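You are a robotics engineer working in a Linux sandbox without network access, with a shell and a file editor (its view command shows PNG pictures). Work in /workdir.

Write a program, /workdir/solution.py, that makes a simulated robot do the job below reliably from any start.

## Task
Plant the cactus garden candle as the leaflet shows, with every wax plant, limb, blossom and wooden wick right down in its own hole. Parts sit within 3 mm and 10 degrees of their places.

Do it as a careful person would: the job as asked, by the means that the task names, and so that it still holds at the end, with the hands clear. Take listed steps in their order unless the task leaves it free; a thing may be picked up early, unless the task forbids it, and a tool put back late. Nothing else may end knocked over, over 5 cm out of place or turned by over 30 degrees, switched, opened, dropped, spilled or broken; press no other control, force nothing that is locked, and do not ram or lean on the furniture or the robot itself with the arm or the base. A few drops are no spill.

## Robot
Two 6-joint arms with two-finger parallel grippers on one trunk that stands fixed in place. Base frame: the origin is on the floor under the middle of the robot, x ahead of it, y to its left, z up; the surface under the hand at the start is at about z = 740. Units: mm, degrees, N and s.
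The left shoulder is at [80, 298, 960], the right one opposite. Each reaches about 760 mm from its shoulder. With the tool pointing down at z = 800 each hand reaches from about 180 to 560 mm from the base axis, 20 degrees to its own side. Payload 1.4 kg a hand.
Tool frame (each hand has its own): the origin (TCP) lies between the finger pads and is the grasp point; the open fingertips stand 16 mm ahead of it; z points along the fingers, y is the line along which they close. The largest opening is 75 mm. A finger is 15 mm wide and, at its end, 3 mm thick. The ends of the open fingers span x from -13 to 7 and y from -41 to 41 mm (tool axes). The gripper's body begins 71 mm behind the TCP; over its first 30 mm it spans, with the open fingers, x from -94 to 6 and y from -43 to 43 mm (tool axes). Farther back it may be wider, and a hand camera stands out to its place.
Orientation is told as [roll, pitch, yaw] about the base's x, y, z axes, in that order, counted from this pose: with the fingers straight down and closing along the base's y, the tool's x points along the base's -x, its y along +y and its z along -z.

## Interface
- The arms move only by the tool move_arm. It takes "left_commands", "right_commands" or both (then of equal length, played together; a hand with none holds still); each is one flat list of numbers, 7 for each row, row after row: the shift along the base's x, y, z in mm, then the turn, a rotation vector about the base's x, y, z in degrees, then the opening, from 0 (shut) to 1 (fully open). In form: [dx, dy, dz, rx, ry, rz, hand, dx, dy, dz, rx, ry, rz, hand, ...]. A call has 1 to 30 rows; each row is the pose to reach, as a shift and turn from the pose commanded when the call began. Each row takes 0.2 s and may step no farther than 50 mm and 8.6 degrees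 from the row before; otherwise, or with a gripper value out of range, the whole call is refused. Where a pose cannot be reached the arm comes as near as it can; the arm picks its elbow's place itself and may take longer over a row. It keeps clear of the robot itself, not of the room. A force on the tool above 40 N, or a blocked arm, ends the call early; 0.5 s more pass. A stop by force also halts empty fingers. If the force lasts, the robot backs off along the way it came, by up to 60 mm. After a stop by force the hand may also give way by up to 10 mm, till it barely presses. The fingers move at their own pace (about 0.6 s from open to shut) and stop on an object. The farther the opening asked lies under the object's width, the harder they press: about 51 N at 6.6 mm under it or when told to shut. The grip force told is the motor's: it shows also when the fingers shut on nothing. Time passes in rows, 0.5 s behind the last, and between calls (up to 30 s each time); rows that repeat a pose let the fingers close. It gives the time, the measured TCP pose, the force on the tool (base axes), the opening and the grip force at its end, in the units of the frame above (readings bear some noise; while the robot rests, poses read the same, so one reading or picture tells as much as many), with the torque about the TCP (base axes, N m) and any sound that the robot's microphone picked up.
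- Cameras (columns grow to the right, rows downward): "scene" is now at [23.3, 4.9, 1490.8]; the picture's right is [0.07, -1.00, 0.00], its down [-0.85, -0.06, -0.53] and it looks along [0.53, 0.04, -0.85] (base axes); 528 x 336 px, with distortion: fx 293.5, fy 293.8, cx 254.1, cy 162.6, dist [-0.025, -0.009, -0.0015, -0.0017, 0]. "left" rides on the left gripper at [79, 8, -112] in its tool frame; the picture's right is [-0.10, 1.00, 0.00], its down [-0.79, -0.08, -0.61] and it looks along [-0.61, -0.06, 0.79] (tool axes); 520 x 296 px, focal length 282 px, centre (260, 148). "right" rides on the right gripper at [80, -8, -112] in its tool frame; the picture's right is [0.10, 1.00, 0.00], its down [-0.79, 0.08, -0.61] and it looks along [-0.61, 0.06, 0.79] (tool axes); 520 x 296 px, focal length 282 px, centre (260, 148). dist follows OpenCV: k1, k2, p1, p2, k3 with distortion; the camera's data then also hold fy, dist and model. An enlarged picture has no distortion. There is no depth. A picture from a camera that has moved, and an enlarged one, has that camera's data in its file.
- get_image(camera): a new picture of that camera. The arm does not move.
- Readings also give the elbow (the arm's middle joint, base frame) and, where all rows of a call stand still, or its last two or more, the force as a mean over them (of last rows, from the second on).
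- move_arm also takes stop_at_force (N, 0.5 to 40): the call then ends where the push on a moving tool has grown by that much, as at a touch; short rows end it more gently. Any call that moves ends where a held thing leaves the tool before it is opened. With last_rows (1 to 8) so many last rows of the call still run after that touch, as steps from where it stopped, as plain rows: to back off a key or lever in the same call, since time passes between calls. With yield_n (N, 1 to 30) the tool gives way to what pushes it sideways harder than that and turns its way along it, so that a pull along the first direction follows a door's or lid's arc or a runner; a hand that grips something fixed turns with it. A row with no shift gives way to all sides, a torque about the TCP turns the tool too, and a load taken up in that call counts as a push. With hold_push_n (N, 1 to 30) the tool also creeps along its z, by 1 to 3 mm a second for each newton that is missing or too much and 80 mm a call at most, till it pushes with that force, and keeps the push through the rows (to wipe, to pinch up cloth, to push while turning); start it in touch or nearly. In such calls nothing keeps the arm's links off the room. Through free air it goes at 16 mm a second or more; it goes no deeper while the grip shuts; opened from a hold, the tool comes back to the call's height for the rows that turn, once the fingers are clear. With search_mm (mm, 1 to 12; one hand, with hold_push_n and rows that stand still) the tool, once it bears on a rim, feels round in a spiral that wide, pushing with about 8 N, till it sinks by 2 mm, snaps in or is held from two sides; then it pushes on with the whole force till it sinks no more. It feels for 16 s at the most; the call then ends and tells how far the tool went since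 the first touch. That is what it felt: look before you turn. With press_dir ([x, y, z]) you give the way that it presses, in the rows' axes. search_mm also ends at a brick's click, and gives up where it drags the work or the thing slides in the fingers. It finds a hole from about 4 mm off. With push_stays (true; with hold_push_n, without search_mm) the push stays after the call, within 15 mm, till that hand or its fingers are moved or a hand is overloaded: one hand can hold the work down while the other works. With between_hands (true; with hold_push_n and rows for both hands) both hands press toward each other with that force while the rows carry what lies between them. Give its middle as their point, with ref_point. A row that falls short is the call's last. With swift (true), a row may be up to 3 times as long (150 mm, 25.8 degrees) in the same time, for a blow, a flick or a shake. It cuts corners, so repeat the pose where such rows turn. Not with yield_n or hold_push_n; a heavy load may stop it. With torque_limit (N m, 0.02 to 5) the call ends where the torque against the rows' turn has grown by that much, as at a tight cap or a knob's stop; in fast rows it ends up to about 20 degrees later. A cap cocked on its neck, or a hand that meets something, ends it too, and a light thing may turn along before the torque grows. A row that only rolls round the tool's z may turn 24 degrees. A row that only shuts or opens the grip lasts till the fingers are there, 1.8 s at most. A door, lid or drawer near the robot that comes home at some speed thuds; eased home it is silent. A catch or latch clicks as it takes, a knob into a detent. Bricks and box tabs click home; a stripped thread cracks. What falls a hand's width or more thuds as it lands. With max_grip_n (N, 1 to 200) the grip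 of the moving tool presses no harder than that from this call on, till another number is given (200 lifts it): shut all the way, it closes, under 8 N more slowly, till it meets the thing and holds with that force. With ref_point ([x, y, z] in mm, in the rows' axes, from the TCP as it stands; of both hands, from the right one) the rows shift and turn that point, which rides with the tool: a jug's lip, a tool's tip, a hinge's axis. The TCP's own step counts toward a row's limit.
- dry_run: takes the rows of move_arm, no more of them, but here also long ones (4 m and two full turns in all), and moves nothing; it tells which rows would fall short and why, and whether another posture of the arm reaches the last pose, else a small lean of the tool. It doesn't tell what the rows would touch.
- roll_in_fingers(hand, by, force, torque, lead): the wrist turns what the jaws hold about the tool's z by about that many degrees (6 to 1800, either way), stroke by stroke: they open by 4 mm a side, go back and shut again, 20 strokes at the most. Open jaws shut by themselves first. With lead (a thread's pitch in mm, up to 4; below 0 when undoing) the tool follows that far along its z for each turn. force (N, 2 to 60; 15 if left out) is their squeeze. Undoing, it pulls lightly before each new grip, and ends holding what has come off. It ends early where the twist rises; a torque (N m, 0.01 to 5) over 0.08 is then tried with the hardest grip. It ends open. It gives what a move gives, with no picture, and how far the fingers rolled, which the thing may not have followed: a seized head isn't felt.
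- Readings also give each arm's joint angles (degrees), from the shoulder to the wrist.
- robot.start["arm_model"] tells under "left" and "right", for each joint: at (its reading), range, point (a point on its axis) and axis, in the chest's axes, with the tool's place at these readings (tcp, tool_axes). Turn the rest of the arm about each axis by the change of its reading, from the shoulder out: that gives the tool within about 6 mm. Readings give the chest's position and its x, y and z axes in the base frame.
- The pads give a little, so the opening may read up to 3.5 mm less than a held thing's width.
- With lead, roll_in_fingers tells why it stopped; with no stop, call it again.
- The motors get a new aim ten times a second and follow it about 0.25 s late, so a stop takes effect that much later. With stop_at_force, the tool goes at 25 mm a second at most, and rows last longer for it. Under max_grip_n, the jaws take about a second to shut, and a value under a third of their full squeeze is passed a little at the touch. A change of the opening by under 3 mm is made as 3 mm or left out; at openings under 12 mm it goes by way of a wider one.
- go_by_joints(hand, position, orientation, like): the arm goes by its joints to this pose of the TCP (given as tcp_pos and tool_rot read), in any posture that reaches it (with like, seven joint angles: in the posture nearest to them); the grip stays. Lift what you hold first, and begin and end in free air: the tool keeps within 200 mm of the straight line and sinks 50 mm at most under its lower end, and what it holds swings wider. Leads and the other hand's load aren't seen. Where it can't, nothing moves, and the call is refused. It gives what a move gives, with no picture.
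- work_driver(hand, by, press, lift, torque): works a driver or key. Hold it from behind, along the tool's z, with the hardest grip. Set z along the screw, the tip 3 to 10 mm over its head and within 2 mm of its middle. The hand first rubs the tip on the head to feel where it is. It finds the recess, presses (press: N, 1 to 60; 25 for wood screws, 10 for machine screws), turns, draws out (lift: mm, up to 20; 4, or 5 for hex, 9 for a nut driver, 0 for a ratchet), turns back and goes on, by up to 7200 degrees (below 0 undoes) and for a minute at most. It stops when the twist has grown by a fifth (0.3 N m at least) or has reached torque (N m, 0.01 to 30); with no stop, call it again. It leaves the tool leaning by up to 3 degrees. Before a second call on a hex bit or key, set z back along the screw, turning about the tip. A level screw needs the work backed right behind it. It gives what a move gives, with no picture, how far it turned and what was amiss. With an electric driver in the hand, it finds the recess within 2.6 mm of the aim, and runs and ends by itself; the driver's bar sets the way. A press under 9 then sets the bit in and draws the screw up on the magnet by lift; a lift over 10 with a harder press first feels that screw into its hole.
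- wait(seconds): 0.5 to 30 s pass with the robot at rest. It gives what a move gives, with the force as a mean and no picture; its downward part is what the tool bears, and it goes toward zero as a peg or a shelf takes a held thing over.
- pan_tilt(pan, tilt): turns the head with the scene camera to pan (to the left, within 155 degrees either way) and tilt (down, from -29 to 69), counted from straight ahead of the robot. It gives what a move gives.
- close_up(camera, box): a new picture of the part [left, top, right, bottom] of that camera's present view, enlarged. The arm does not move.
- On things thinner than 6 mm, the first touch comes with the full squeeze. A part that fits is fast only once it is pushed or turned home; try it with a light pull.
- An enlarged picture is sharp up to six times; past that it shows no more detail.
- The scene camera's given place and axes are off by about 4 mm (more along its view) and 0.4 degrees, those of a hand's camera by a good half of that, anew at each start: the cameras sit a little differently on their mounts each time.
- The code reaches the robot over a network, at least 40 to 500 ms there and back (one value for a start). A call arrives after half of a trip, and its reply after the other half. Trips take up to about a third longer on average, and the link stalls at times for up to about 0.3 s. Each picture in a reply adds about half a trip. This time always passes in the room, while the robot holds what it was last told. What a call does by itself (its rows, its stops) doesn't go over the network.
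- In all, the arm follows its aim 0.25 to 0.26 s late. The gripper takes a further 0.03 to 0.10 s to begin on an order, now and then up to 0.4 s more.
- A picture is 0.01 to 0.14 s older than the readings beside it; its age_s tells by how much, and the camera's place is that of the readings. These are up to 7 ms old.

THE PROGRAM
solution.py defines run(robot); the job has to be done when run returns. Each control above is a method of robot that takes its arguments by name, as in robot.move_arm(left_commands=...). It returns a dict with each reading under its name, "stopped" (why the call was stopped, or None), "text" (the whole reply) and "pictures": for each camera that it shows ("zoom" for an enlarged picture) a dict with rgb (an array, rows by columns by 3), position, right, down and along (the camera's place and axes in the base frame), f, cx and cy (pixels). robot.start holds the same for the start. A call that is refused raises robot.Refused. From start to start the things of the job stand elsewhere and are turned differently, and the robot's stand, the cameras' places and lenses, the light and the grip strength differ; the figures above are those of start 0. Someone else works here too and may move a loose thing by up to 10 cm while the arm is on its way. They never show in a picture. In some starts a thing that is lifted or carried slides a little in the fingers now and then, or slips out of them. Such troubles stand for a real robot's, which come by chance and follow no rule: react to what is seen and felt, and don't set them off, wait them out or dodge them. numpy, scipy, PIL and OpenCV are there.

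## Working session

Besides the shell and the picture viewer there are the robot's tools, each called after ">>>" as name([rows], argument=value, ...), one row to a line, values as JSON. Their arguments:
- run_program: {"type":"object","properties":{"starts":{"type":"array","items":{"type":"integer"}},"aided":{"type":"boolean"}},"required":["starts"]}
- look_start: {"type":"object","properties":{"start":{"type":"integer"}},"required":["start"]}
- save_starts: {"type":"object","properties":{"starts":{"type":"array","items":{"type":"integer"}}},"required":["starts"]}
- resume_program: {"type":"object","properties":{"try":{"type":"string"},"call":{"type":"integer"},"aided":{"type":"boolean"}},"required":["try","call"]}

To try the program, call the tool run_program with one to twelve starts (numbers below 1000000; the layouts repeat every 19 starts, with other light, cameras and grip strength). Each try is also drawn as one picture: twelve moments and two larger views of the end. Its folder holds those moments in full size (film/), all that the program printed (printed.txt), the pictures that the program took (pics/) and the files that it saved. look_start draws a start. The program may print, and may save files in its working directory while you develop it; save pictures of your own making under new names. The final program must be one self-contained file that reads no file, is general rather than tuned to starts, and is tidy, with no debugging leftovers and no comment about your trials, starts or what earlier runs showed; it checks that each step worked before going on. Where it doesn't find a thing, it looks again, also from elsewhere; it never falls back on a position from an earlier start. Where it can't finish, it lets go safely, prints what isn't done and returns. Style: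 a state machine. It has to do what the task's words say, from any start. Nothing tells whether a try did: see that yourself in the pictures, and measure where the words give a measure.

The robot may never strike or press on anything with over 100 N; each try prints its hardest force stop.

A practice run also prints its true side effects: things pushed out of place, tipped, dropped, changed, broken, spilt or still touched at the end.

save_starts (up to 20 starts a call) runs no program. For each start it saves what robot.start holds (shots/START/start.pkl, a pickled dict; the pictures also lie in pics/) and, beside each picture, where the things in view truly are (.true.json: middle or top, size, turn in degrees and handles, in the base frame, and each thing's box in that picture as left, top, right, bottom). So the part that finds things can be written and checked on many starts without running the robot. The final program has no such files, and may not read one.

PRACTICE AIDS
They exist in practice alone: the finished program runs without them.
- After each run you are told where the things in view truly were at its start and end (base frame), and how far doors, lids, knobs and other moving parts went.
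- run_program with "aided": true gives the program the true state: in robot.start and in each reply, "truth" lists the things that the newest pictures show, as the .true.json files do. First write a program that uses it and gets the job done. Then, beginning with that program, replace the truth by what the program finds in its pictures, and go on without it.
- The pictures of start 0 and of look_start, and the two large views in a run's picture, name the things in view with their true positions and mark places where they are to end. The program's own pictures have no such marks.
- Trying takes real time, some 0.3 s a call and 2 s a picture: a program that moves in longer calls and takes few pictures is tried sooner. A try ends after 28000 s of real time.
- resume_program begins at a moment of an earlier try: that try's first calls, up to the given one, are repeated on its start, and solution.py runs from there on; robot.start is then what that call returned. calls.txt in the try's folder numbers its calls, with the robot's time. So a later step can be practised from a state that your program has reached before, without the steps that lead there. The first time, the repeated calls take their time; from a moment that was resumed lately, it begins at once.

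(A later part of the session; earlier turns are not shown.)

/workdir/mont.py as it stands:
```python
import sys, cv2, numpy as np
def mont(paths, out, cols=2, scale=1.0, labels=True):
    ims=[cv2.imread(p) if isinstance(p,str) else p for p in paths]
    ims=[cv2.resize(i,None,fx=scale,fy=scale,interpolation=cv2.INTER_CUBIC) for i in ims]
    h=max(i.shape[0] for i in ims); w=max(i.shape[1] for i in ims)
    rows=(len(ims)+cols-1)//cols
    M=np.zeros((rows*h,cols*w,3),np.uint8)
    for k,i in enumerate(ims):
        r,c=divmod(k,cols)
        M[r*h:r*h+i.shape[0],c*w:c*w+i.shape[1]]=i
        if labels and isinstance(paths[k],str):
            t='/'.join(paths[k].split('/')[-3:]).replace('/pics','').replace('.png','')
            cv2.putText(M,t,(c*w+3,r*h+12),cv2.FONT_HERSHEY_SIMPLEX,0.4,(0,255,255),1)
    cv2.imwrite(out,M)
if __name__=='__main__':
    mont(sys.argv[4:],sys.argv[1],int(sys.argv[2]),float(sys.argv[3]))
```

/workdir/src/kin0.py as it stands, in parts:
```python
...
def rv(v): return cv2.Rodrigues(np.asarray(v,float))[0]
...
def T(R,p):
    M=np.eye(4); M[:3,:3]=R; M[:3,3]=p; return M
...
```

>>> run_program(starts=[10,11,12,13,14,15,16,17,18], aided=true)

```text
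start 10: the program ran to its end; ended at 123 s after 83 calls; force stops 0; side effects: none; picture: runs/009_start10/film.png
truly, at the start (base frame, mm): large barrel cactus middle [653.0, 180.0, 777.0], turned -90.0 degrees; tall cactus trunk middle [698.0, 252.0, 762.0], turned -52.0 degrees; small barrel cactus middle [662.0, 387.0, 758.0], turned 106.0 degrees; large cactus pad middle [653.0, -220.0, 785.0], turned 0.0 degrees; cactus arm middle [560.0, -409.0, 757.0], turned 180.0 degrees; cactus arm middle [513.0, -118.0, 769.0], turned 5.0 degrees; small cactus pad middle [558.0, 175.0, 774.0], turned -90.0 degrees; small cactus pad middle [558.0, 250.0, 774.0], turned -90.0 degrees; pink blossom middle [512.0, 323.0, 760.0], turned 10.0 degrees; yellow blossom middle [518.0, -256.0, 760.0], turned 58.0 degrees; orange blossom middle [558.0, -295.0, 765.0], turned -90.0 degrees; purple rosette middle [384.0, -182.0, 754.0], turned -155.0 degrees; green rosette middle [429.0, 216.0, 762.0], turned -56.0 degrees; red rosette middle [439.0, -33.0, 763.0], turned -4.0 degrees; blue rosette middle [589.0, 331.0, 762.0], turned -81.0 degrees; white rosette middle [400.0, -273.0, 762.0], turned 19.0 degrees
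truly, at the end (base frame, mm): large barrel cactus middle [653.0, 180.0, 777.0], turned -90.0 degrees; tall cactus trunk middle [698.0, 252.0, 762.0], turned -52.0 degrees; small barrel cactus middle [662.0, 387.0, 758.0], turned 106.0 degrees; large cactus pad middle [653.0, -220.0, 785.0], turned 0.0 degrees; cactus arm middle [560.0, -409.0, 757.0], turned 180.0 degrees; cactus arm middle [513.0, -118.0, 769.0], turned 5.0 degrees; small cactus pad middle [558.0, 175.0, 774.0], turned -90.0 degrees; small cactus pad middle [558.0, 250.0, 774.0], turned -90.0 degrees; pink blossom middle [512.0, 323.0, 760.0], turned 10.0 degrees; yellow blossom middle [518.0, -256.0, 760.0], turned 58.0 degrees; orange blossom middle [558.0, -295.0, 765.0], turned -90.0 degrees; purple rosette middle [384.0, -182.0, 754.0], turned -155.0 degrees; green rosette middle [429.0, 216.0, 762.0], turned -56.0 degrees; red rosette middle [439.0, -33.0, 763.0], turned -4.0 degrees; blue rosette middle [589.0, 331.0, 762.0], turned -81.0 degrees; white rosette middle [400.0, -273.0, 762.0], turned 19.0 degrees
16 []

start 11: the program ran to its end; ended at 82 s after 80 calls; force stops 0; side effects: none; picture: runs/009_start11/film.png
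truly, at the start (base frame, mm): large barrel cactus middle [608.0, 178.0, 772.0], turned 89.0 degrees; tall cactus trunk middle [398.0, 337.0, 762.0], turned 94.0 degrees; small barrel cactus middle [706.0, 352.0, 767.0], turned 98.0 degrees; large cactus pad middle [653.0, -220.0, 785.0], turned 0.0 degrees; cactus arm middle [389.0, -145.0, 760.0], turned 73.0 degrees; cactus arm middle [499.0, -188.0, 769.0], turned 148.0 degrees; small cactus pad middle [558.0, 175.0, 774.0], turned -90.0 degrees; small cactus pad middle [558.0, 250.0, 774.0], turned -90.0 degrees; pink blossom middle [575.0, 366.0, 760.0], turned 93.0 degrees; orange blossom middle [527.0, -310.0, 760.0], turned -40.0 degrees; purple rosette middle [399.0, -382.0, 763.0], turned 168.0 degrees; green rosette middle [405.0, 170.0, 762.0], turned -64.0 degrees; red rosette middle [419.0, 78.0, 763.0], turned -123.0 degrees; blue rosette middle [586.0, 326.0, 762.0], turned -91.0 degrees; white rosette middle [427.0, -220.0, 762.0], turned -120.0 degrees; wooden wick middle [463.0, -295.0, 769.0], turned -90.0 degrees
truly, at the end (base frame, mm): large barrel cactus middle [608.0, 178.0, 772.0], turned 89.0 degrees; tall cactus trunk middle [398.0, 337.0, 762.0], turned 94.0 degrees; small barrel cactus middle [706.0, 352.0, 767.0], turned 98.0 degrees; large cactus pad middle [653.0, -220.0, 785.0], turned 0.0 degrees; cactus arm middle [389.0, -145.0, 760.0], turned 73.0 degrees; cactus arm middle [499.0, -188.0, 769.0], turned 148.0 degrees; small cactus pad middle [558.0, 175.0, 774.0], turned -90.0 degrees; small cactus pad middle [558.0, 250.0, 774.0], turned -90.0 degrees; pink blossom middle [575.0, 366.0, 760.0], turned 93.0 degrees; yellow blossom middle [534.0, -235.0, 760.0], turned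 28.0 degrees; orange blossom middle [527.0, -310.0, 760.0], turned -40.0 degrees; purple rosette middle [399.0, -382.0, 763.0], turned 168.0 degrees; green rosette middle [405.0, 170.0, 762.0], turned -64.0 degrees; red rosette middle [419.0, 78.0, 763.0], turned -123.0 degrees; blue rosette middle [586.0, 326.0, 762.0], turned -91.0 degrees; white rosette middle [427.0, -220.0, 762.0], turned -120.0 degrees
17 []

start 12: the program ran to its end; ended at 89 s after 84 calls; force stops 0; side effects: none; picture: runs/009_start12/film.png
truly, at the start (base frame, mm): large barrel cactus middle [553.0, 80.0, 777.0], turned -90.0 degrees; tall cactus trunk middle [570.0, 180.0, 764.0], turned -99.0 degrees; small barrel cactus middle [553.0, 230.0, 772.0], turned -90.0 degrees; cactus arm middle [420.0, -279.0, 769.0], turned 172.0 degrees; cactus arm middle [482.0, -439.0, 769.0], turned 51.0 degrees; small cactus pad middle [458.0, 75.0, 774.0], turned -90.0 degrees; small cactus pad middle [458.0, 150.0, 774.0], turned -90.0 degrees; pink blossom middle [379.0, 275.0, 760.0], turned 31.0 degrees; yellow blossom middle [415.0, -220.0, 760.0], turned 127.0 degrees; orange blossom middle [392.0, -413.0, 760.0], turned -121.0 degrees; purple rosette middle [313.0, -298.0, 763.0], turned -21.0 degrees; green rosette middle [302.0, -137.0, 762.0], turned 13.0 degrees; red rosette middle [314.0, 76.0, 763.0], turned 178.0 degrees; blue rosette middle [501.0, 270.0, 762.0], turned -154.0 degrees; white rosette middle [405.0, -104.0, 762.0], turned 88.0 degrees; wooden wick middle [363.0, -395.0, 769.0], turned -90.0 degrees
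truly, at the end (base frame, mm): large barrel cactus middle [553.0, 80.0, 777.0], turned -90.0 degrees; tall cactus trunk middle [570.0, 180.0, 764.0], turned -99.0 degrees; small barrel cactus middle [553.0, 230.0, 772.0], turned -90.0 degrees; large cactus pad middle [553.0, -320.0, 785.0], turned 0.0 degrees; cactus arm middle [420.0, -279.0, 769.0], turned 172.0 degrees; cactus arm middle [482.0, -439.0, 769.0], turned 51.0 degrees; small cactus pad middle [458.0, 75.0, 774.0], turned -90.0 degrees; small cactus pad middle [458.0, 150.0, 774.0], turned -90.0 degrees; pink blossom middle [379.0, 275.0, 760.0], turned 31.0 degrees; yellow blossom middle [415.0, -220.0, 760.0], turned 127.0 degrees; orange blossom middle [392.0, -413.0, 760.0], turned -121.0 degrees; purple rosette middle [313.0, -298.0, 763.0], turned -21.0 degrees; green rosette middle [302.0, -137.0, 762.0], turned 13.0 degrees; red rosette middle [314.0, 76.0, 763.0], turned 178.0 degrees; blue rosette middle [501.0, 270.0, 762.0], turned -154.0 degrees; white rosette middle [405.0, -104.0, 762.0], turned 88.0 degrees
17 []

start 13: the program ran to its end; ended at 85 s after 86 calls; force stops 0; side effects: none; picture: runs/009_start13/film.png
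truly, at the start (base frame, mm): large barrel cactus middle [544.0, 169.0, 772.0], turned -83.0 degrees; tall cactus trunk middle [646.0, 256.0, 762.0], turned 142.0 degrees; small barrel cactus middle [652.0, 370.0, 767.0], turned 66.0 degrees; large cactus pad middle [603.0, -220.0, 785.0], turned 0.0 degrees; cactus arm middle [414.0, -259.0, 757.0], turned -1.0 degrees; cactus arm middle [606.0, -251.0, 769.0], turned -80.0 degrees; small cactus pad middle [508.0, 175.0, 774.0], turned -90.0 degrees; small cactus pad middle [508.0, 250.0, 774.0], turned -90.0 degrees; yellow blossom middle [440.0, -153.0, 760.0], turned -171.0 degrees; orange blossom middle [439.0, -314.0, 760.0], turned 93.0 degrees; purple rosette middle [486.0, -402.0, 763.0], turned 0.0 degrees; green rosette middle [378.0, -58.0, 762.0], turned 11.0 degrees; red rosette middle [459.0, 116.0, 763.0], turned 112.0 degrees; blue rosette middle [372.0, 83.0, 762.0], turned -32.0 degrees; white rosette middle [363.0, -289.0, 762.0], turned -22.0 degrees; wooden wick middle [413.0, -370.0, 769.0], turned -90.0 degrees
truly, at the end (base frame, mm): large barrel cactus middle [544.0, 169.0, 772.0], turned -83.0 degrees; tall cactus trunk middle [646.0, 256.0, 762.0], turned 142.0 degrees; small barrel cactus middle [652.0, 370.0, 767.0], turned 66.0 degrees; large cactus pad middle [603.0, -220.0, 785.0], turned 0.0 degrees; cactus arm middle [414.0, -259.0, 757.0], turned -1.0 degrees; cactus arm middle [606.0, -251.0, 769.0], turned -80.0 degrees; small cactus pad middle [508.0, 175.0, 774.0], turned -90.0 degrees; small cactus pad middle [508.0, 250.0, 774.0], turned -90.0 degrees; pink blossom middle [461.0, 281.0, 760.0], turned 62.0 degrees; yellow blossom middle [440.0, -153.0, 760.0],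 turned -171.0 degrees; orange blossom middle [439.0, -314.0, 760.0], turned 93.0 degrees; purple rosette middle [486.0, -402.0, 763.0], turned 0.0 degrees; green rosette middle [378.0, -58.0, 762.0], turned 11.0 degrees; red rosette middle [459.0, 116.0, 763.0], turned 112.0 degrees; blue rosette middle [372.0, 83.0, 762.0], turned -32.0 degrees; white rosette middle [363.0, -289.0, 762.0], turned -22.0 degrees
17 []

start 14: the program ran to its end; ended at 75 s after 74 calls; force stops 0; side effects: none; picture: runs/009_start14/film.png
truly, at the start (base frame, mm): large barrel cactus middle [683.0, 195.0, 771.0], turned -112.0 degrees; tall cactus trunk middle [442.0, 220.0, 764.0], turned 78.0 degrees; small barrel cactus middle [620.0, 330.0, 767.0], turned -165.0 degrees; large cactus pad middle [653.0, -220.0, 785.0], turned 0.0 degrees; cactus arm middle [598.0, -381.0, 769.0], turned 75.0 degrees; small cactus pad middle [558.0, 175.0, 774.0], turned -90.0 degrees; small cactus pad middle [558.0, 250.0, 774.0], turned -90.0 degrees; pink blossom middle [565.0, 384.0, 751.0], turned -154.0 degrees; yellow blossom middle [532.0, -209.0, 760.0], turned 66.0 degrees; orange blossom middle [542.0, -260.0, 760.0], turned -66.0 degrees; purple rosette middle [418.0, -140.0, 763.0], turned -150.0 degrees; green rosette middle [488.0, 26.0, 762.0], turned -40.0 degrees; red rosette middle [554.0, 283.0, 763.0], turned -114.0 degrees; blue rosette middle [498.0, 371.0, 762.0], turned 17.0 degrees; white rosette middle [474.0, -76.0, 762.0], turned -87.0 degrees; wooden wick middle [463.0, -295.0, 769.0], turned -90.0 degrees
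truly, at the end (base frame, mm): large barrel cactus middle [683.0, 195.0, 771.0], turned -112.0 degrees; tall cactus trunk middle [442.0, 220.0, 764.0], turned 78.0 degrees; small barrel cactus middle [620.0, 330.0, 767.0], turned -165.0 degrees; large cactus pad middle [653.0, -220.0, 785.0], turned 0.0 degrees; cactus arm middle [598.0, -381.0, 769.0], turned 75.0 degrees; cactus arm middle [604.0, -294.0, 757.0], turned 88.0 degrees; small cactus pad middle [558.0, 175.0, 774.0], turned -90.0 degrees; small cactus pad middle [558.0, 250.0, 774.0], turned -90.0 degrees; pink blossom middle [565.0, 384.0, 751.0], turned -154.0 degrees; yellow blossom middle [532.0, -209.0, 760.0], turned 66.0 degrees; orange blossom middle [542.0, -260.0, 760.0], turned -66.0 degrees; purple rosette middle [418.0, -140.0, 763.0], turned -150.0 degrees; green rosette middle [488.0, 26.0, 762.0], turned -40.0 degrees; red rosette middle [554.0, 283.0, 763.0], turned -114.0 degrees; blue rosette middle [498.0, 371.0, 762.0], turned 17.0 degrees; white rosette middle [474.0, -76.0, 762.0], turned -87.0 degrees
17 []

start 15: the program ran to its end; ended at 63 s after 57 calls; force stops 0; side effects: none; picture: runs/009_start15/film.png
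truly, at the start (base frame, mm): large barrel cactus middle [753.0, 126.0, 763.0], turned 128.0 degrees; tall cactus trunk middle [392.0, 256.0, 765.0], turned -84.0 degrees; small barrel cactus middle [603.0, 230.0, 772.0], turned -90.0 degrees; large cactus pad middle [603.0, -320.0, 785.0], turned 0.0 degrees; cactus arm middle [476.0, -365.0, 769.0], turned 63.0 degrees; cactus arm middle [616.0, -516.0, 769.0], turned 29.0 degrees; small cactus pad middle [508.0, 75.0, 774.0], turned -90.0 degrees; small cactus pad middle [508.0, 150.0, 774.0], turned -90.0 degrees; pink blossom middle [556.0, 176.0, 760.0], turned -21.0 degrees; yellow blossom middle [456.0, -277.0, 760.0], turned 135.0 degrees; orange blossom middle [548.0, -387.0, 760.0], turned 111.0 degrees; purple rosette middle [673.0, -494.0, 754.0], turned 148.0 degrees; green rosette middle [555.0, 286.0, 753.0], turned -16.0 degrees; red rosette middle [466.0, 173.0, 763.0], turned -161.0 degrees; blue rosette middle [337.0, 46.0, 753.0], turned 15.0 degrees; white rosette middle [378.0, -381.0, 762.0], turned 174.0 degrees
truly, at the end (base frame, mm): large barrel cactus middle [753.0, 126.0, 763.0], turned 128.0 degrees; tall cactus trunk middle [392.0, 256.0, 765.0], turned -84.0 degrees; small barrel cactus middle [603.0, 230.0, 772.0], turned -90.0 degrees; large cactus pad middle [603.0, -320.0, 785.0], turned 0.0 degrees; cactus arm middle [476.0, -365.0, 769.0], turned 63.0 degrees; cactus arm middle [616.0, -516.0, 769.0], turned 29.0 degrees; small cactus pad middle [508.0, 75.0, 774.0], turned -90.0 degrees; small cactus pad middle [508.0, 150.0, 774.0], turned -90.0 degrees; pink blossom middle [556.0, 176.0, 760.0], turned -21.0 degrees; yellow blossom middle [456.0, -277.0, 760.0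], turned 135.0 degrees; orange blossom middle [548.0, -387.0, 760.0], turned 111.0 degrees; purple rosette middle [673.0, -494.0, 754.0], turned 148.0 degrees; green rosette middle [555.0, 286.0, 753.0], turned -16.0 degrees; red rosette middle [466.0, 173.0, 763.0], turned -161.0 degrees; blue rosette middle [337.0, 46.0, 753.0], turned 15.0 degrees; white rosette middle [378.0, -381.0, 762.0], turned 174.0 degrees
16 []

start 16: the program ran to its end; ended at 100 s after 85 calls; force stops 0; side effects: none; picture: runs/009_start16/film.png
truly, at the start (base frame, mm): large barrel cactus middle [645.0, 271.0, 772.0], turned 89.0 degrees; tall cactus trunk middle [434.0, 121.0, 762.0], turned -4.0 degrees; small barrel cactus middle [660.0, 378.0, 767.0], turned 145.0 degrees; large cactus pad middle [603.0, -170.0, 785.0], turned 0.0 degrees; cactus arm middle [549.0, -288.0, 769.0], turned -101.0 degrees; cactus arm middle [574.0, -354.0, 769.0], turned 106.0 degrees; small cactus pad middle [508.0, 225.0, 774.0], turned -90.0 degrees; small cactus pad middle [508.0, 300.0, 774.0], turned -90.0 degrees; pink blossom middle [468.0, 404.0, 760.0], turned -33.0 degrees; yellow blossom middle [447.0, -221.0, 760.0], turned 107.0 degrees; orange blossom middle [475.0, -267.0, 760.0], turned -22.0 degrees; purple rosette middle [335.0, -349.0, 754.0], turned -70.0 degrees; green rosette middle [411.0, 63.0, 762.0], turned 14.0 degrees; red rosette middle [335.0, 373.0, 754.0], turned -139.0 degrees; blue rosette middle [441.0, 288.0, 760.0], turned 137.0 degrees; white rosette middle [472.0, -319.0, 762.0], turned -178.0 degrees
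truly, at the end (base frame, mm): large barrel cactus middle [645.0, 271.0, 772.0], turned 89.0 degrees; tall cactus trunk middle [434.0, 121.0, 762.0], turned -4.0 degrees; small barrel cactus middle [660.0, 378.0, 767.0], turned 145.0 degrees; large cactus pad middle [603.0, -170.0, 785.0], turned 0.0 degrees; cactus arm middle [549.0, -288.0, 769.0], turned -101.0 degrees; cactus arm middle [574.0, -354.0, 769.0], turned 106.0 degrees; small cactus pad middle [508.0, 225.0, 774.0], turned -90.0 degrees; small cactus pad middle [508.0, 300.0, 774.0], turned -90.0 degrees; pink blossom middle [468.0, 404.0, 760.0], turned -33.0 degrees; yellow blossom middle [447.0, -221.0, 760.0], turned 107.0 degrees; orange blossom middle [475.0, -267.0, 760.0], turned -22.0 degrees; purple rosette middle [335.0, -349.0, 754.0], turned -70.0 degrees; green rosette middle [411.0, 63.0, 762.0], turned 14.0 degrees; red rosette middle [335.0, 373.0, 754.0], turned -139.0 degrees; blue rosette middle [441.0, 288.0, 760.0], turned 137.0 degrees; white rosette middle [472.0, -319.0, 762.0], turned -178.0 degrees
16 []

start 17: the program ran to its end; ended at 97 s after 85 calls; force stops 0; side effects: none; picture: runs/009_start17/film.png
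truly, at the start (base frame, mm): large barrel cactus middle [541.0, 158.0, 771.0], turned 21.0 degrees; tall cactus trunk middle [553.0, 205.0, 802.0], turned 0.0 degrees; small barrel cactus middle [508.0, 260.0, 767.0], turned 130.0 degrees; large cactus pad middle [553.0, -270.0, 785.0], turned 0.0 degrees; cactus arm middle [603.0, -113.0, 769.0], turned -10.0 degrees; cactus arm middle [594.0, -305.0, 769.0], turned 12.0 degrees; small cactus pad middle [458.0, 125.0, 774.0], turned -90.0 degrees; small cactus pad middle [458.0, 200.0, 774.0], turned -90.0 degrees; pink blossom middle [418.0, 260.0, 760.0], turned -25.0 degrees; yellow blossom middle [410.0, -226.0, 760.0], turned 126.0 degrees; orange blossom middle [402.0, -328.0, 760.0], turned 176.0 degrees; purple rosette middle [341.0, -210.0, 763.0], turned 81.0 degrees; green rosette middle [457.0, 336.0, 753.0], turned 132.0 degrees; red rosette middle [287.0, 7.0, 754.0], turned 41.0 degrees; blue rosette middle [295.0, 278.0, 762.0], turned -65.0 degrees; white rosette middle [317.0, -96.0, 762.0], turned -5.0 degrees
truly, at the end (base frame, mm): large barrel cactus middle [541.0, 158.0, 771.0], turned 21.0 degrees; tall cactus trunk middle [553.0, 205.0, 802.0], turned 0.0 degrees; small barrel cactus middle [508.0, 260.0, 767.0], turned 130.0 degrees; large cactus pad middle [553.0, -270.0, 785.0], turned 0.0 degrees; cactus arm middle [603.0, -113.0, 769.0], turned -10.0 degrees; cactus arm middle [594.0, -305.0, 769.0], turned 12.0 degrees; small cactus pad middle [458.0, 125.0, 774.0], turned -90.0 degrees; small cactus pad middle [458.0, 200.0, 774.0], turned -90.0 degrees; pink blossom middle [418.0, 260.0, 760.0], turned -25.0 degrees; yellow blossom middle [410.0, -226.0, 760.0], turned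 126.0 degrees; orange blossom middle [402.0, -328.0, 760.0], turned 176.0 degrees; purple rosette middle [341.0, -210.0, 763.0], turned 81.0 degrees; green rosette middle [457.0, 336.0, 753.0], turned 132.0 degrees; red rosette middle [287.0, 7.0, 754.0], turned 41.0 degrees; blue rosette middle [295.0, 278.0, 762.0], turned -65.0 degrees; white rosette middle [317.0, -96.0, 762.0], turned -5.0 degrees
16 []

start 18: the program ran to its end; ended at 81 s after 85 calls; force stops 0; side effects: none; picture: runs/009_start18/film.png
truly, at the start (base frame, mm): large barrel cactus middle [603.0, 180.0, 777.0], turned -90.0 degrees; tall cactus trunk middle [351.0, 364.0, 761.0], turned 75.0 degrees; small barrel cactus middle [577.0, 373.0, 767.0], turned 13.0 degrees; large cactus pad middle [603.0, -220.0, 785.0], turned 0.0 degrees; cactus arm middle [469.0, -250.0, 769.0], turned 121.0 degrees; cactus arm middle [313.0, -252.0, 748.0], turned 90.0 degrees; small cactus pad middle [508.0, 175.0, 774.0], turned -90.0 degrees; small cactus pad middle [508.0, 250.0, 774.0], turned -90.0 degrees; pink blossom middle [450.0, 389.0, 751.0], turned -22.0 degrees; yellow blossom middle [442.0, -138.0, 760.0], turned 8.0 degrees; orange blossom middle [448.0, -322.0, 760.0], turned -63.0 degrees; purple rosette middle [441.0, -76.0, 763.0], turned -57.0 degrees; green rosette middle [340.0, -53.0, 753.0], turned -58.0 degrees; red rosette middle [622.0, 303.0, 763.0], turned 136.0 degrees; blue rosette middle [613.0, 232.0, 760.0], turned -6.0 degrees; white rosette middle [458.0, -206.0, 762.0], turned -15.0 degrees
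truly, at the end (base frame, mm): large barrel cactus middle [603.0, 180.0, 777.0], turned -90.0 degrees; tall cactus trunk middle [351.0, 364.0, 761.0], turned 75.0 degrees; small barrel cactus middle [577.0, 373.0, 767.0], turned 13.0 degrees; large cactus pad middle [603.0, -220.0, 785.0], turned 0.0 degrees; cactus arm middle [469.0, -250.0, 769.0], turned 121.0 degrees; cactus arm middle [313.0, -252.0, 748.0], turned 90.0 degrees; small cactus pad middle [508.0, 175.0, 774.0], turned -90.0 degrees; small cactus pad middle [508.0, 250.0, 774.0], turned -90.0 degrees; pink blossom middle [450.0, 389.0, 751.0], turned -22.0 degrees; yellow blossom middle [442.0, -138.0, 760.0], turned 8.0 degrees; orange blossom middle [448.0, -322.0, 760.0], turned -63.0 degrees; purple rosette middle [441.0, -76.0, 763.0], turned -57.0 degrees; green rosette middle [340.0, -53.0, 753.0], turned -58.0 degrees; red rosette middle [622.0, 303.0, 763.0], turned 136.0 degrees; blue rosette middle [613.0, 232.0, 760.0], turned -6.0 degrees; white rosette middle [458.0, -206.0, 762.0], turned -15.0 degrees
16 []
```

```bash
cd /workdir; cat > tmp/t2.py <<'EOF'
import pickle,cv2,glob,sys,numpy as np
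sys.path.insert(0,'.')
from mont import mont
ims=[];tr=[]
for s in range(19):
    L=pickle.load(open(glob.glob(f'runs/00[89]_start{s}/log.pkl')[0],'rb'))
    for l in L[:-1]:
        t=l['tag']
        if isinstance(t,dict) and (t['name'].startswith('tall') or t['tilt']>0):
            im=l['pic']['rgb'][67:267,164:364,::-1].copy() if not t['name'].startswith('tall') else cv2.resize(l['pic']['rgb'][17:317,114:414,::-1],(200,200),interpolation=cv2.INTER_AREA)
            cv2.putText(im,'%d t%d'%(s,t['tilt']),(2,14),0,0.5,(0,0,255),1)
            (tr if t['name'].startswith('tall') else ims).append(im)
mont(tr+ims,'tmp/a.png',8,1)
EOF
python3 tmp/t2.py
```

```text
(no output)
```

View /workdir/tmp/a.png

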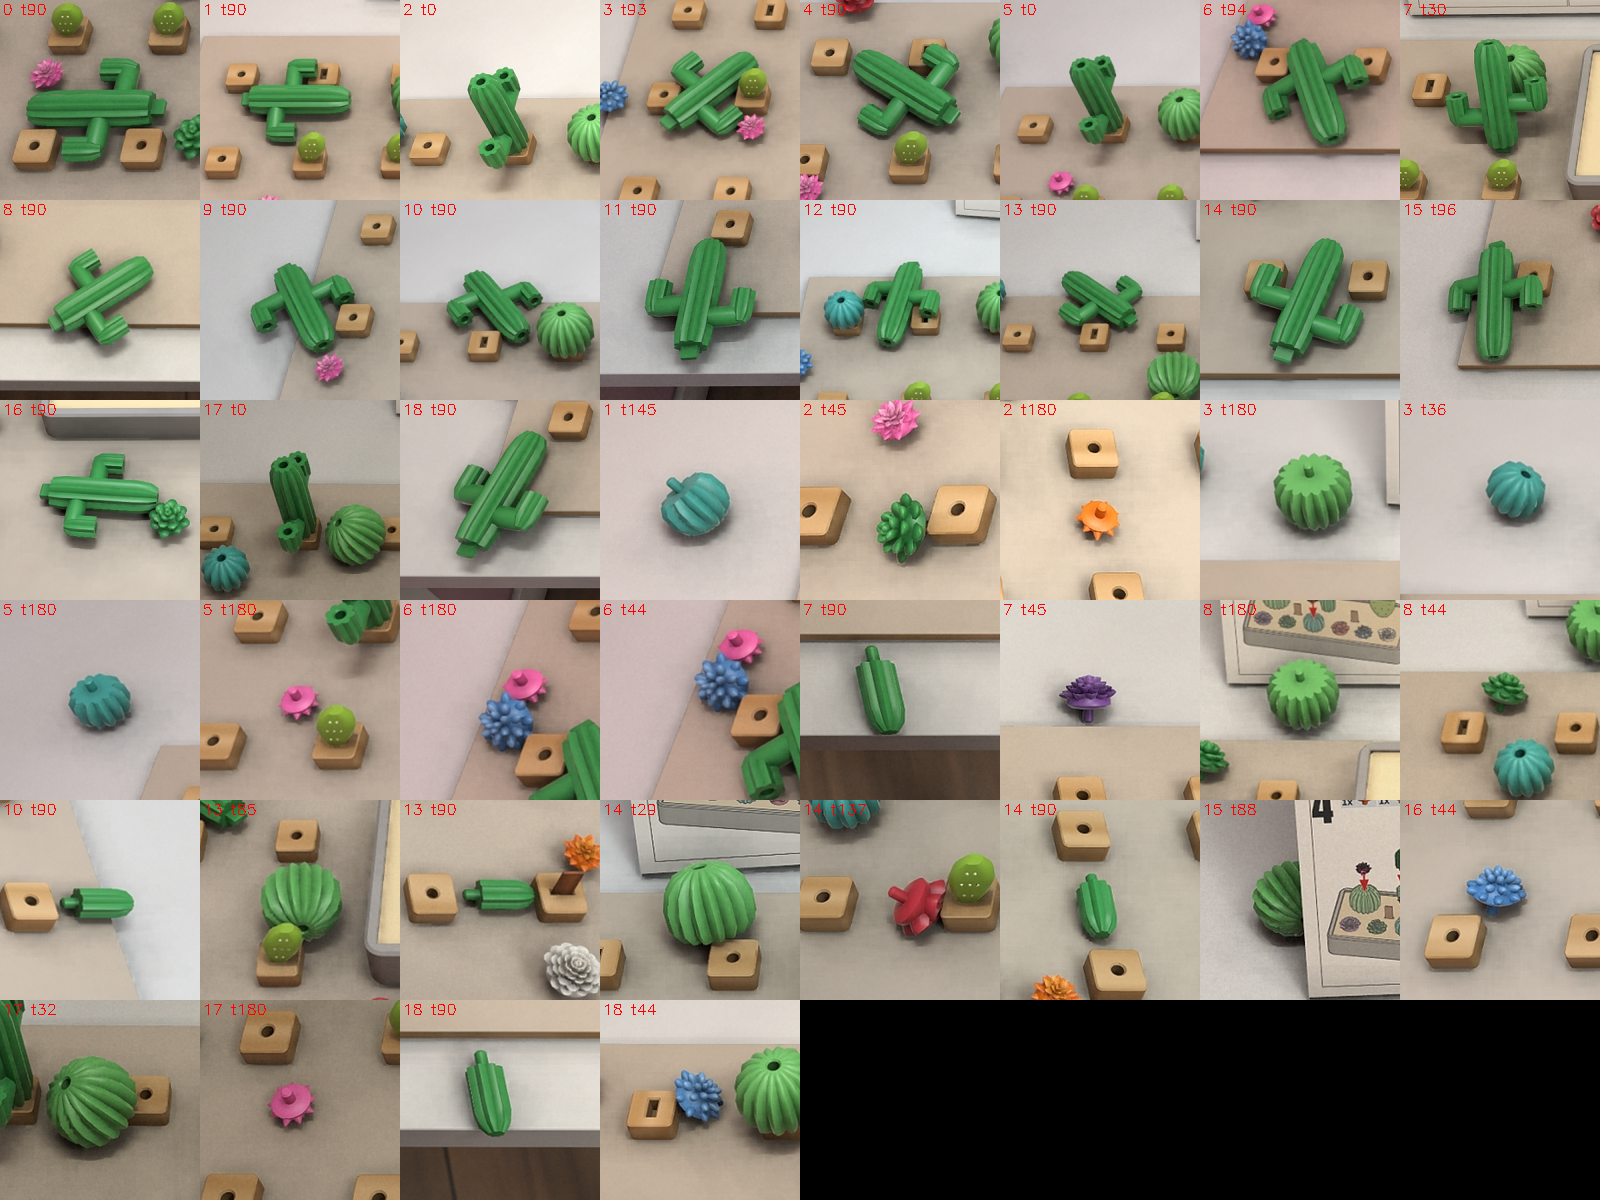

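```bash
cd /workdir
cat > tmp/t3.py <<'EOF'
import pickle,cv2,glob,sys,numpy as np
sys.path.insert(0,'.')
from mont import mont
ims=[]
for s in (2,3,9,13):
    L=pickle.load(open(glob.glob(f'runs/00[89]_start{s}/log.pkl')[0],'rb'))
    c=[l for l in L if l['tag']=='cal']
    ims+=[c[i]['pic']['rgb'][:,:,::-1].copy() for i in (0,16)]
    ims+=[l['pic']['rgb'][:,:,::-1].copy() for l in L if l['tag']=='trough']
mont(ims,'tmp/a.png',3,1)
EOF
python3 tmp/t3.py
```

```text
(no output)
```

View /workdir/tmp/a.png

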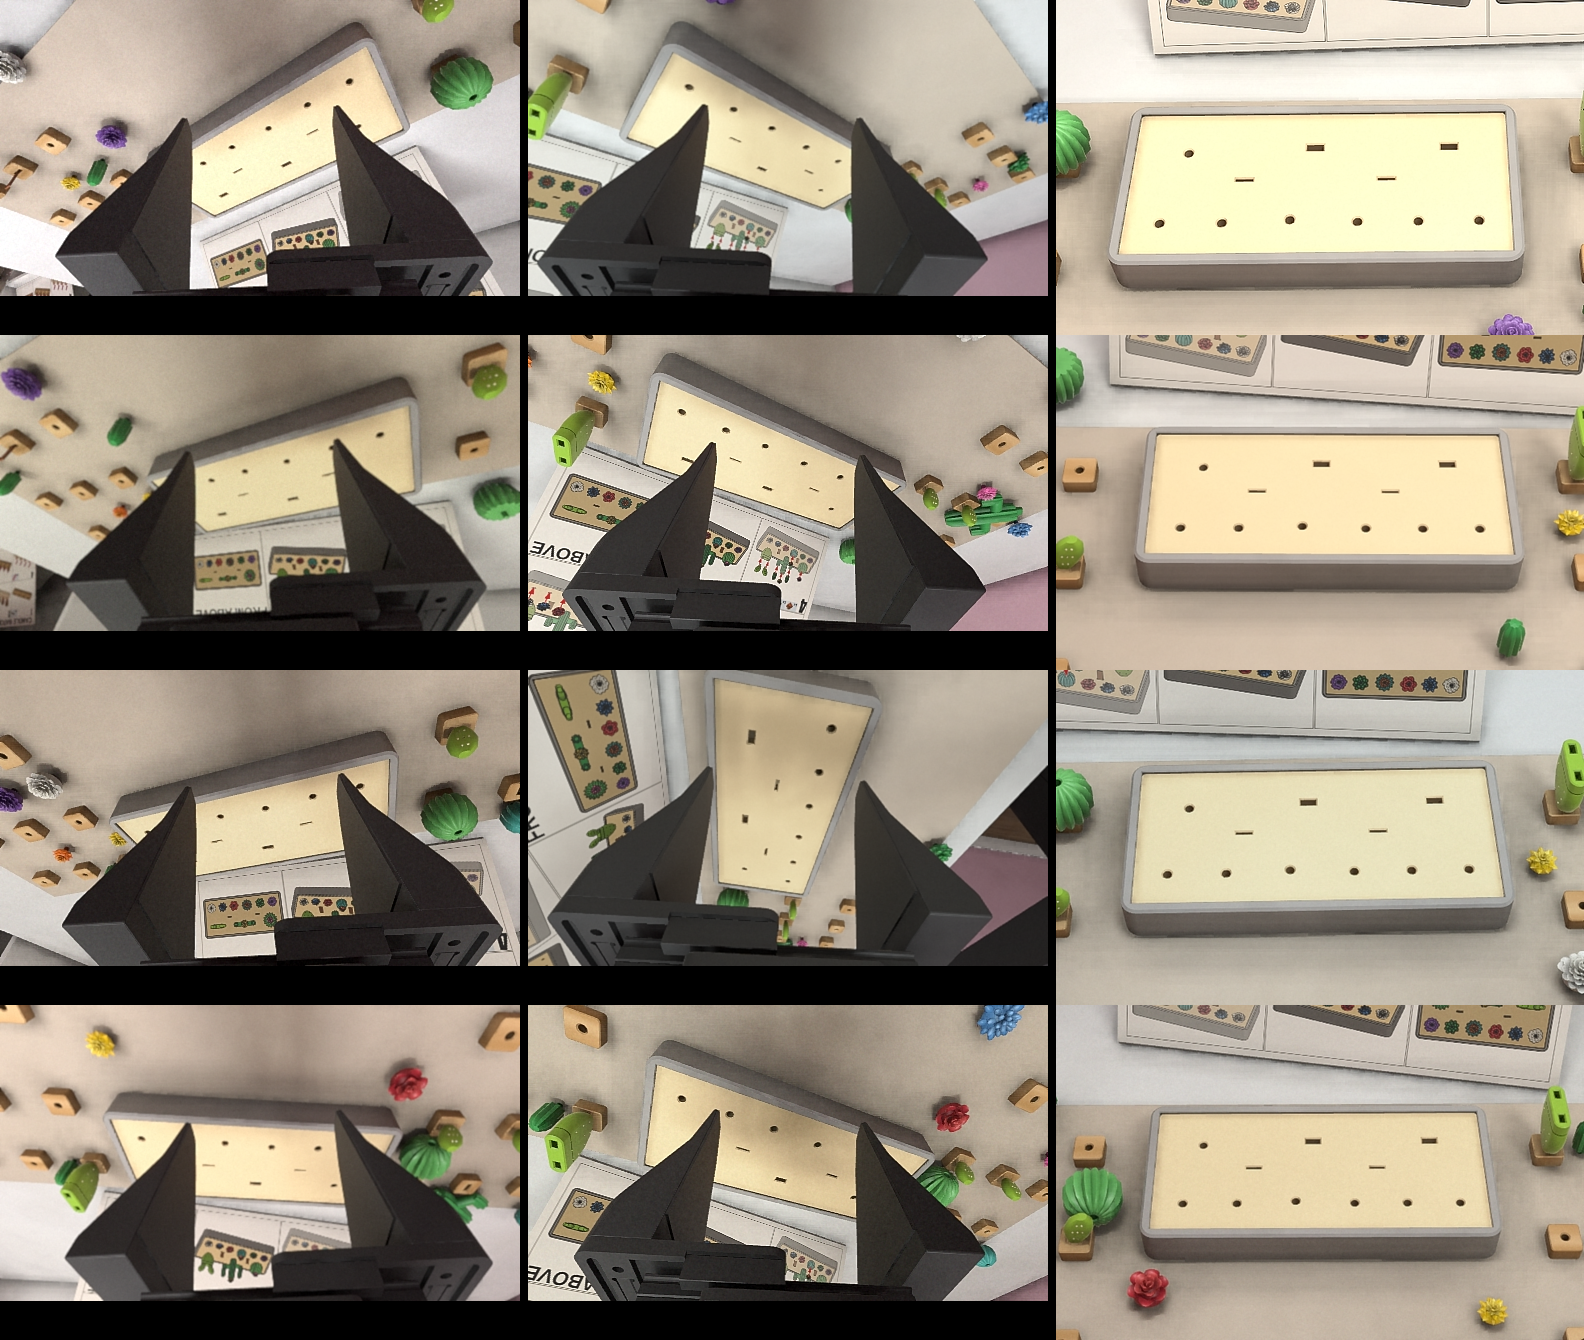

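```bash
cd /workdir; cat > tmp/cal.py <<'EOF'
import sys,glob; sys.path.insert(0,'src')
from kin0 import *
from scipy import ndimage as ni
from scipy.optimize import least_squares
np.set_printoptions(precision=2,suppress=True,linewidth=170)
def load(s): return pickle.load(open(glob.glob(f'runs/00[89]_start{s}/log.pkl')[0],'rb'))
def holes(rgb):
    im=cv2.GaussianBlur(rgb.astype(np.float32),(0,0),0.6)
    g=im.mean(2)
    bg=cv2.morphologyEx(im,cv2.MORPH_CLOSE,cv2.getStructuringElement(cv2.MORPH_ELLIPSE,(19,19)))
    gb=bg.mean(2)
    wax=(bg[...,1]-bg[...,2]>0.09*bg[...,1])&(gb>140)&(bg[...,0]-bg[...,1]<0.16*bg[...,0])
    d=1-g/gb
    lab,n=ni.label((d>0.13))
    out=[]
    for i,sl in enumerate(ni.find_objects(lab)):
        if sl[0].stop-sl[0].start>25 or sl[1].stop-sl[1].start>30: continue
        y0,y1,x0,x1=sl[0].start-3,sl[0].stop+3,sl[1].start-3,sl[1].stop+3
        if min(y0,x0)<0 or y1>g.shape[0] or x1>g.shape[1]: continue
        m=lab[y0:y1,x0:x1]==i+1
        if m.sum()<5: continue
        md=ni.binary_dilation(m,iterations=2); ring=ni.binary_dilation(m,iterations=3)&~md
        if not wax[y0:y1,x0:x1][ring].all() or d[y0:y1,x0:x1][ring].max()>0.12: continue
        w=np.clip(d[y0:y1,x0:x1]-0.04,0,0.45)*md
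        cy,cx=ni.center_of_mass(w); out.append((x0+cx+0.5,y0+cy+0.5))
    return np.array(out).reshape(-1,2)
def cam(p):
    R=np.array([p['right'],p['down'],p['along']]).T; u,_,vt=np.linalg.svd(R); return T(u@vt,p['position'])
def proj(p,C,X):
    Y=(X-C[:3,3])@C[:3,:3]; return np.c_[p['cx']+p['f']*Y[:,0]/Y[:,2],p['cy']+p['f']*Y[:,1]/Y[:,2]]
def bp(p,C,uv,z):
    d=np.c_[(uv[:,0]-p['cx'])/p['f'],(uv[:,1]-p['cy'])/p['f'],np.ones(len(uv))]@C[:3,:3].T
    return C[:3,3]+d*((z-C[2,3])/d[:,2])[:,None]
H=np.array([[29,102],[32,10],[32,-90],[6,60],[6,-43],[-31,117],[-31,73],[-29,25],[-31,-23],[-31,-66],[-31,-110]],float)
if __name__=='__main__':
    A=[]
    for s in range(19):
        L=load(s); C0=L[-1]['C']; p=[l for l in L if l['tag']=='trough'][0]['pic']
        X=bp(p,cam(p),holes(p['rgb']),781)[:,:2]-C0[:2]
        Y=X-X.mean(0)+H.mean(0)
        j=[np.argmin(np.linalg.norm(Y-h,axis=1)) for h in H]; X=X[j]
        a=np.degrees(np.arctan2(*(X[5]-X[10])))
        print(s,len(Y),X.mean(0),'ang %.2f len %.1f'%(a,np.linalg.norm(X[5]-X[10])),'f %.0f'%L[0]['pic']['f'],p['position'])
        A.append(X)
    print(np.mean(A,0))
EOF
python3 tmp/cal.py
```

```text
0 11 [-16.82   1.61] ang -0.31 len 226.2 f 294 [  29.9   -0.1 1498.6]
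1 13 [-8.44 -0.09] ang -0.17 len 229.5 f 261 [  29.9    0.1 1498.6]
2 11 [-23.83  -0.83] ang -0.65 len 224.9 f 265 [  29.8   -0.1 1498.4]
3 13 [  8.92 -30.91] ang 0.27 len 183.2 f 267 [  29.9    0.  1498.5]
4 11 [ 0.37 -2.87] ang -0.04 len 226.8 f 297 [  29.9    0.  1498.5]
5 19 [ 43.08 -64.65] ang -11.72 len 271.1 f 242 [  29.8   -0.  1498.5]
6 12 [-1.18 -8.61] ang 0.18 len 228.2 f 269 [  29.8   -0.1 1498.3]
7 11 [-8.34  3.98] ang 0.07 len 226.3 f 271 [  29.9   -0.2 1498.5]
8 15 [23.74 19.97] ang -17.00 len 216.9 f 236 [  29.8    0.1 1498.4]
9 17 [ 26.16 -11.5 ] ang -2.29 len 191.6 f 252 [  29.9   -0.1 1498.6]
10 13 [  1.2 -23.2] ang 11.78 len 174.4 f 269 [  29.9   -0.  1498.6]
11 12 [-9.67  4.1 ] ang -0.30 len 225.4 f 273 [  29.9   -0.1 1498.5]
12 15 [ -4.77 -30.88] ang -0.33 len 182.7 f 236 [  29.9    0.  1498.6]
13 15 [ -2.27 -34.6 ] ang 11.81 len 173.4 f 239 [  29.9    0.1 1498.5]
14 13 [-1.44 23.66] ang 0.15 len 181.1 f 300 [  30.    -0.1 1498.6]
15 17 [26.62 -9.59] ang -1.24 len 192.6 f 256 [  29.8   -0.1 1498.6]
16 11 [-1.03  1.37] ang -0.40 len 230.5 f 253 [  30.     0.2 1498.6]
17 11 [-12.54   4.97] ang 0.35 len 225.9 f 267 [  29.9    0.  1498.5]
18 11 [-7.63  2.87] ang 0.12 len 226.7 f 275 [  29.8   -0.  1498.4]
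[[  26.34   91.15]
 [  31.68   -0.23]
 [  38.85  -96.84]
 [  16.46   41.32]
 [  17.13  -59.68]
 [ -20.78   97.23]
 [ -18.27   60.9 ]
 [ -19.06    8.33]
 [ -17.93  -36.24]
 [ -18.4   -81.71]
 [ -17.43 -114.08]]
```

```bash
cd /workdir; cat > tmp/cal2.py <<'EOF'
import sys; sys.path.insert(0,'tmp')
from cal import *
def match(p,C,uv,C0,tolrot=15):
    X=bp(p,C,uv,781)[:,:2]-C0[:2]
    best=(0,)
    for i in range(len(X)):
      for j in range(i):
        dx=complex(*(X[i]-X[j]))
        if abs(dx)<60: continue
        for a in range(11):
          if np.linalg.norm(X[i]-H[a])>55: continue
          for b in range(11):
            if a==b: continue
            k=dx/complex(*(H[a]-H[b]))
            if abs(abs(k)-1)>0.12 or abs(np.angle(k))>np.radians(tolrot): continue
            Z=(H@[1,1j]-complex(*H[a]))*k+complex(*X[i])
            D=np.abs(Z[:,None]-(X@[1,1j])[None]); m=D.min(1)<5
            sc=m.sum()-D.min(1)[m].mean()/5
            if sc>best[0]: best=(sc,np.where(m)[0],D.argmin(1)[m])
    return best
def pnp(p,C,X,uv):
    f=lambda x:(proj(p,C@T(rv(x[3:]),x[:3]),X)-uv).ravel()
    r=least_squares(f,np.zeros(6),x_scale=[1,1,1,.004,.004,.004]); return C@T(rv(r.x[3:]),r.x[:3]),np.sqrt(np.mean(r.fun**2))
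obs=[]
for s in range(19):
    L=load(s); C0=L[-1]['C']
    for l in L:
        if l['tag'] in ('trough','cal'):
            p=l['pic']; uv=holes(p['rgb']); m=match(p,cam(p),uv,C0)
            if m[0]>5.2:
                p={k:v for k,v in p.items() if k!='rgb'}
                obs.append(dict(s=s,cam=l['cam'],p=p,idx=m[1],uv=uv[m[2]],r=l['r'],C0=C0,model=L[-1]['model']))
print(len(obs))
H3=np.c_[H,np.zeros(11)]
for it in range(12):
    acc=[[] for _ in H]
    for o in obs:
        C=cam(o['p']); C[:3,3]-=[*o['C0'][:2],781]
        o['C'],o['e']=pnp(o['p'],o.get('C',C),H3[o['idx']],o['uv'])
        if o['e']<1.5 and len(o['idx'])>=8:
            for i,x in zip(o['idx'],bp(o['p'],o['C'],o['uv'],0)): acc[i].append(x)
    H3=np.array([np.median(a,0) for a in acc])
print(H3,np.percentile([o['e'] for o in obs],[10,50,90,100]))
for o in obs:
    if o['cam']=='scene':
        X=bp(o['p'],cam(o['p']),o['uv'],781)-o['C0']; Z=H3[o['idx']]
        a=(X-X.mean(0))@[1,1j,0]; b=(Z-Z.mean(0))@[1,1j,0]; k=(a*b.conj()).sum()/(abs(b)**2).sum()
        print(o['s'],len(Z),(X-Z).mean(0)[:2],'%.3f %.2f'%(abs(k),np.degrees(np.angle(k))),'e %.2f'%o['e'])
pickle.dump((obs,H3),open('tmp/obs.pkl','wb'))
EOF
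time python3 tmp/cal2.py
```

```text
467
[[  28.94  102.56    0.  ]
 [  33.      9.62    0.  ]
 [  33.1   -89.89    0.  ]
 [   5.11   59.88    0.  ]
 [   5.11  -43.42    0.  ]
 [ -30.9   116.91    0.  ]
 [ -30.96   73.05    0.  ]
 [ -28.97   25.07    0.  ]
 [ -31.03  -23.04    0.  ]
 [ -31.05  -66.24    0.  ]
 [ -31.06 -109.46    0.  ]] [0.07 0.11 0.16 0.32]
0 11 [-9.67 -3.39] 0.998 0.34 e 0.11
1 11 [-1.29 -5.09] 1.014 0.24 e 0.10
2 11 [-16.67  -5.83] 0.993 0.69 e 0.07
3 11 [  4.64 -11.69] 1.004 -0.23 e 0.09
4 11 [ 7.52 -7.88] 1.002 0.07 e 0.09
5 11 [-0.2  -4.73] 1.016 0.39 e 0.10
6 11 [  5.98 -13.62] 1.008 -0.12 e 0.08
7 11 [-1.18 -1.02] 1.000 -0.02 e 0.10
8 11 [ 2.48 -6.56] 1.004 -0.20 e 0.09
9 11 [-1.23 -2.4 ] 0.996 1.14 e 0.09
10 11 [-6.56 -2.84] 1.007 0.27 e 0.07
11 11 [-2.51 -0.91] 0.995 0.35 e 0.08
12 11 [-2.89 -6.53] 1.002 0.38 e 0.05
13 11 [-1.51 -5.1 ] 1.002 0.37 e 0.11
14 11 [-5.51 -7.32] 0.988 -0.10 e 0.08
15 11 [-0.75  0.  ] 1.002 0.10 e 0.10
16 11 [ 6.12 -3.64] 1.018 0.49 e 0.10
17 11 [-5.39 -0.03] 0.998 -0.25 e 0.06
18 11 [-0.47 -2.13] 1.001 -0.06 e 0.09
real	0m23.081s
user	0m23.116s
sys	0m0.160s
```

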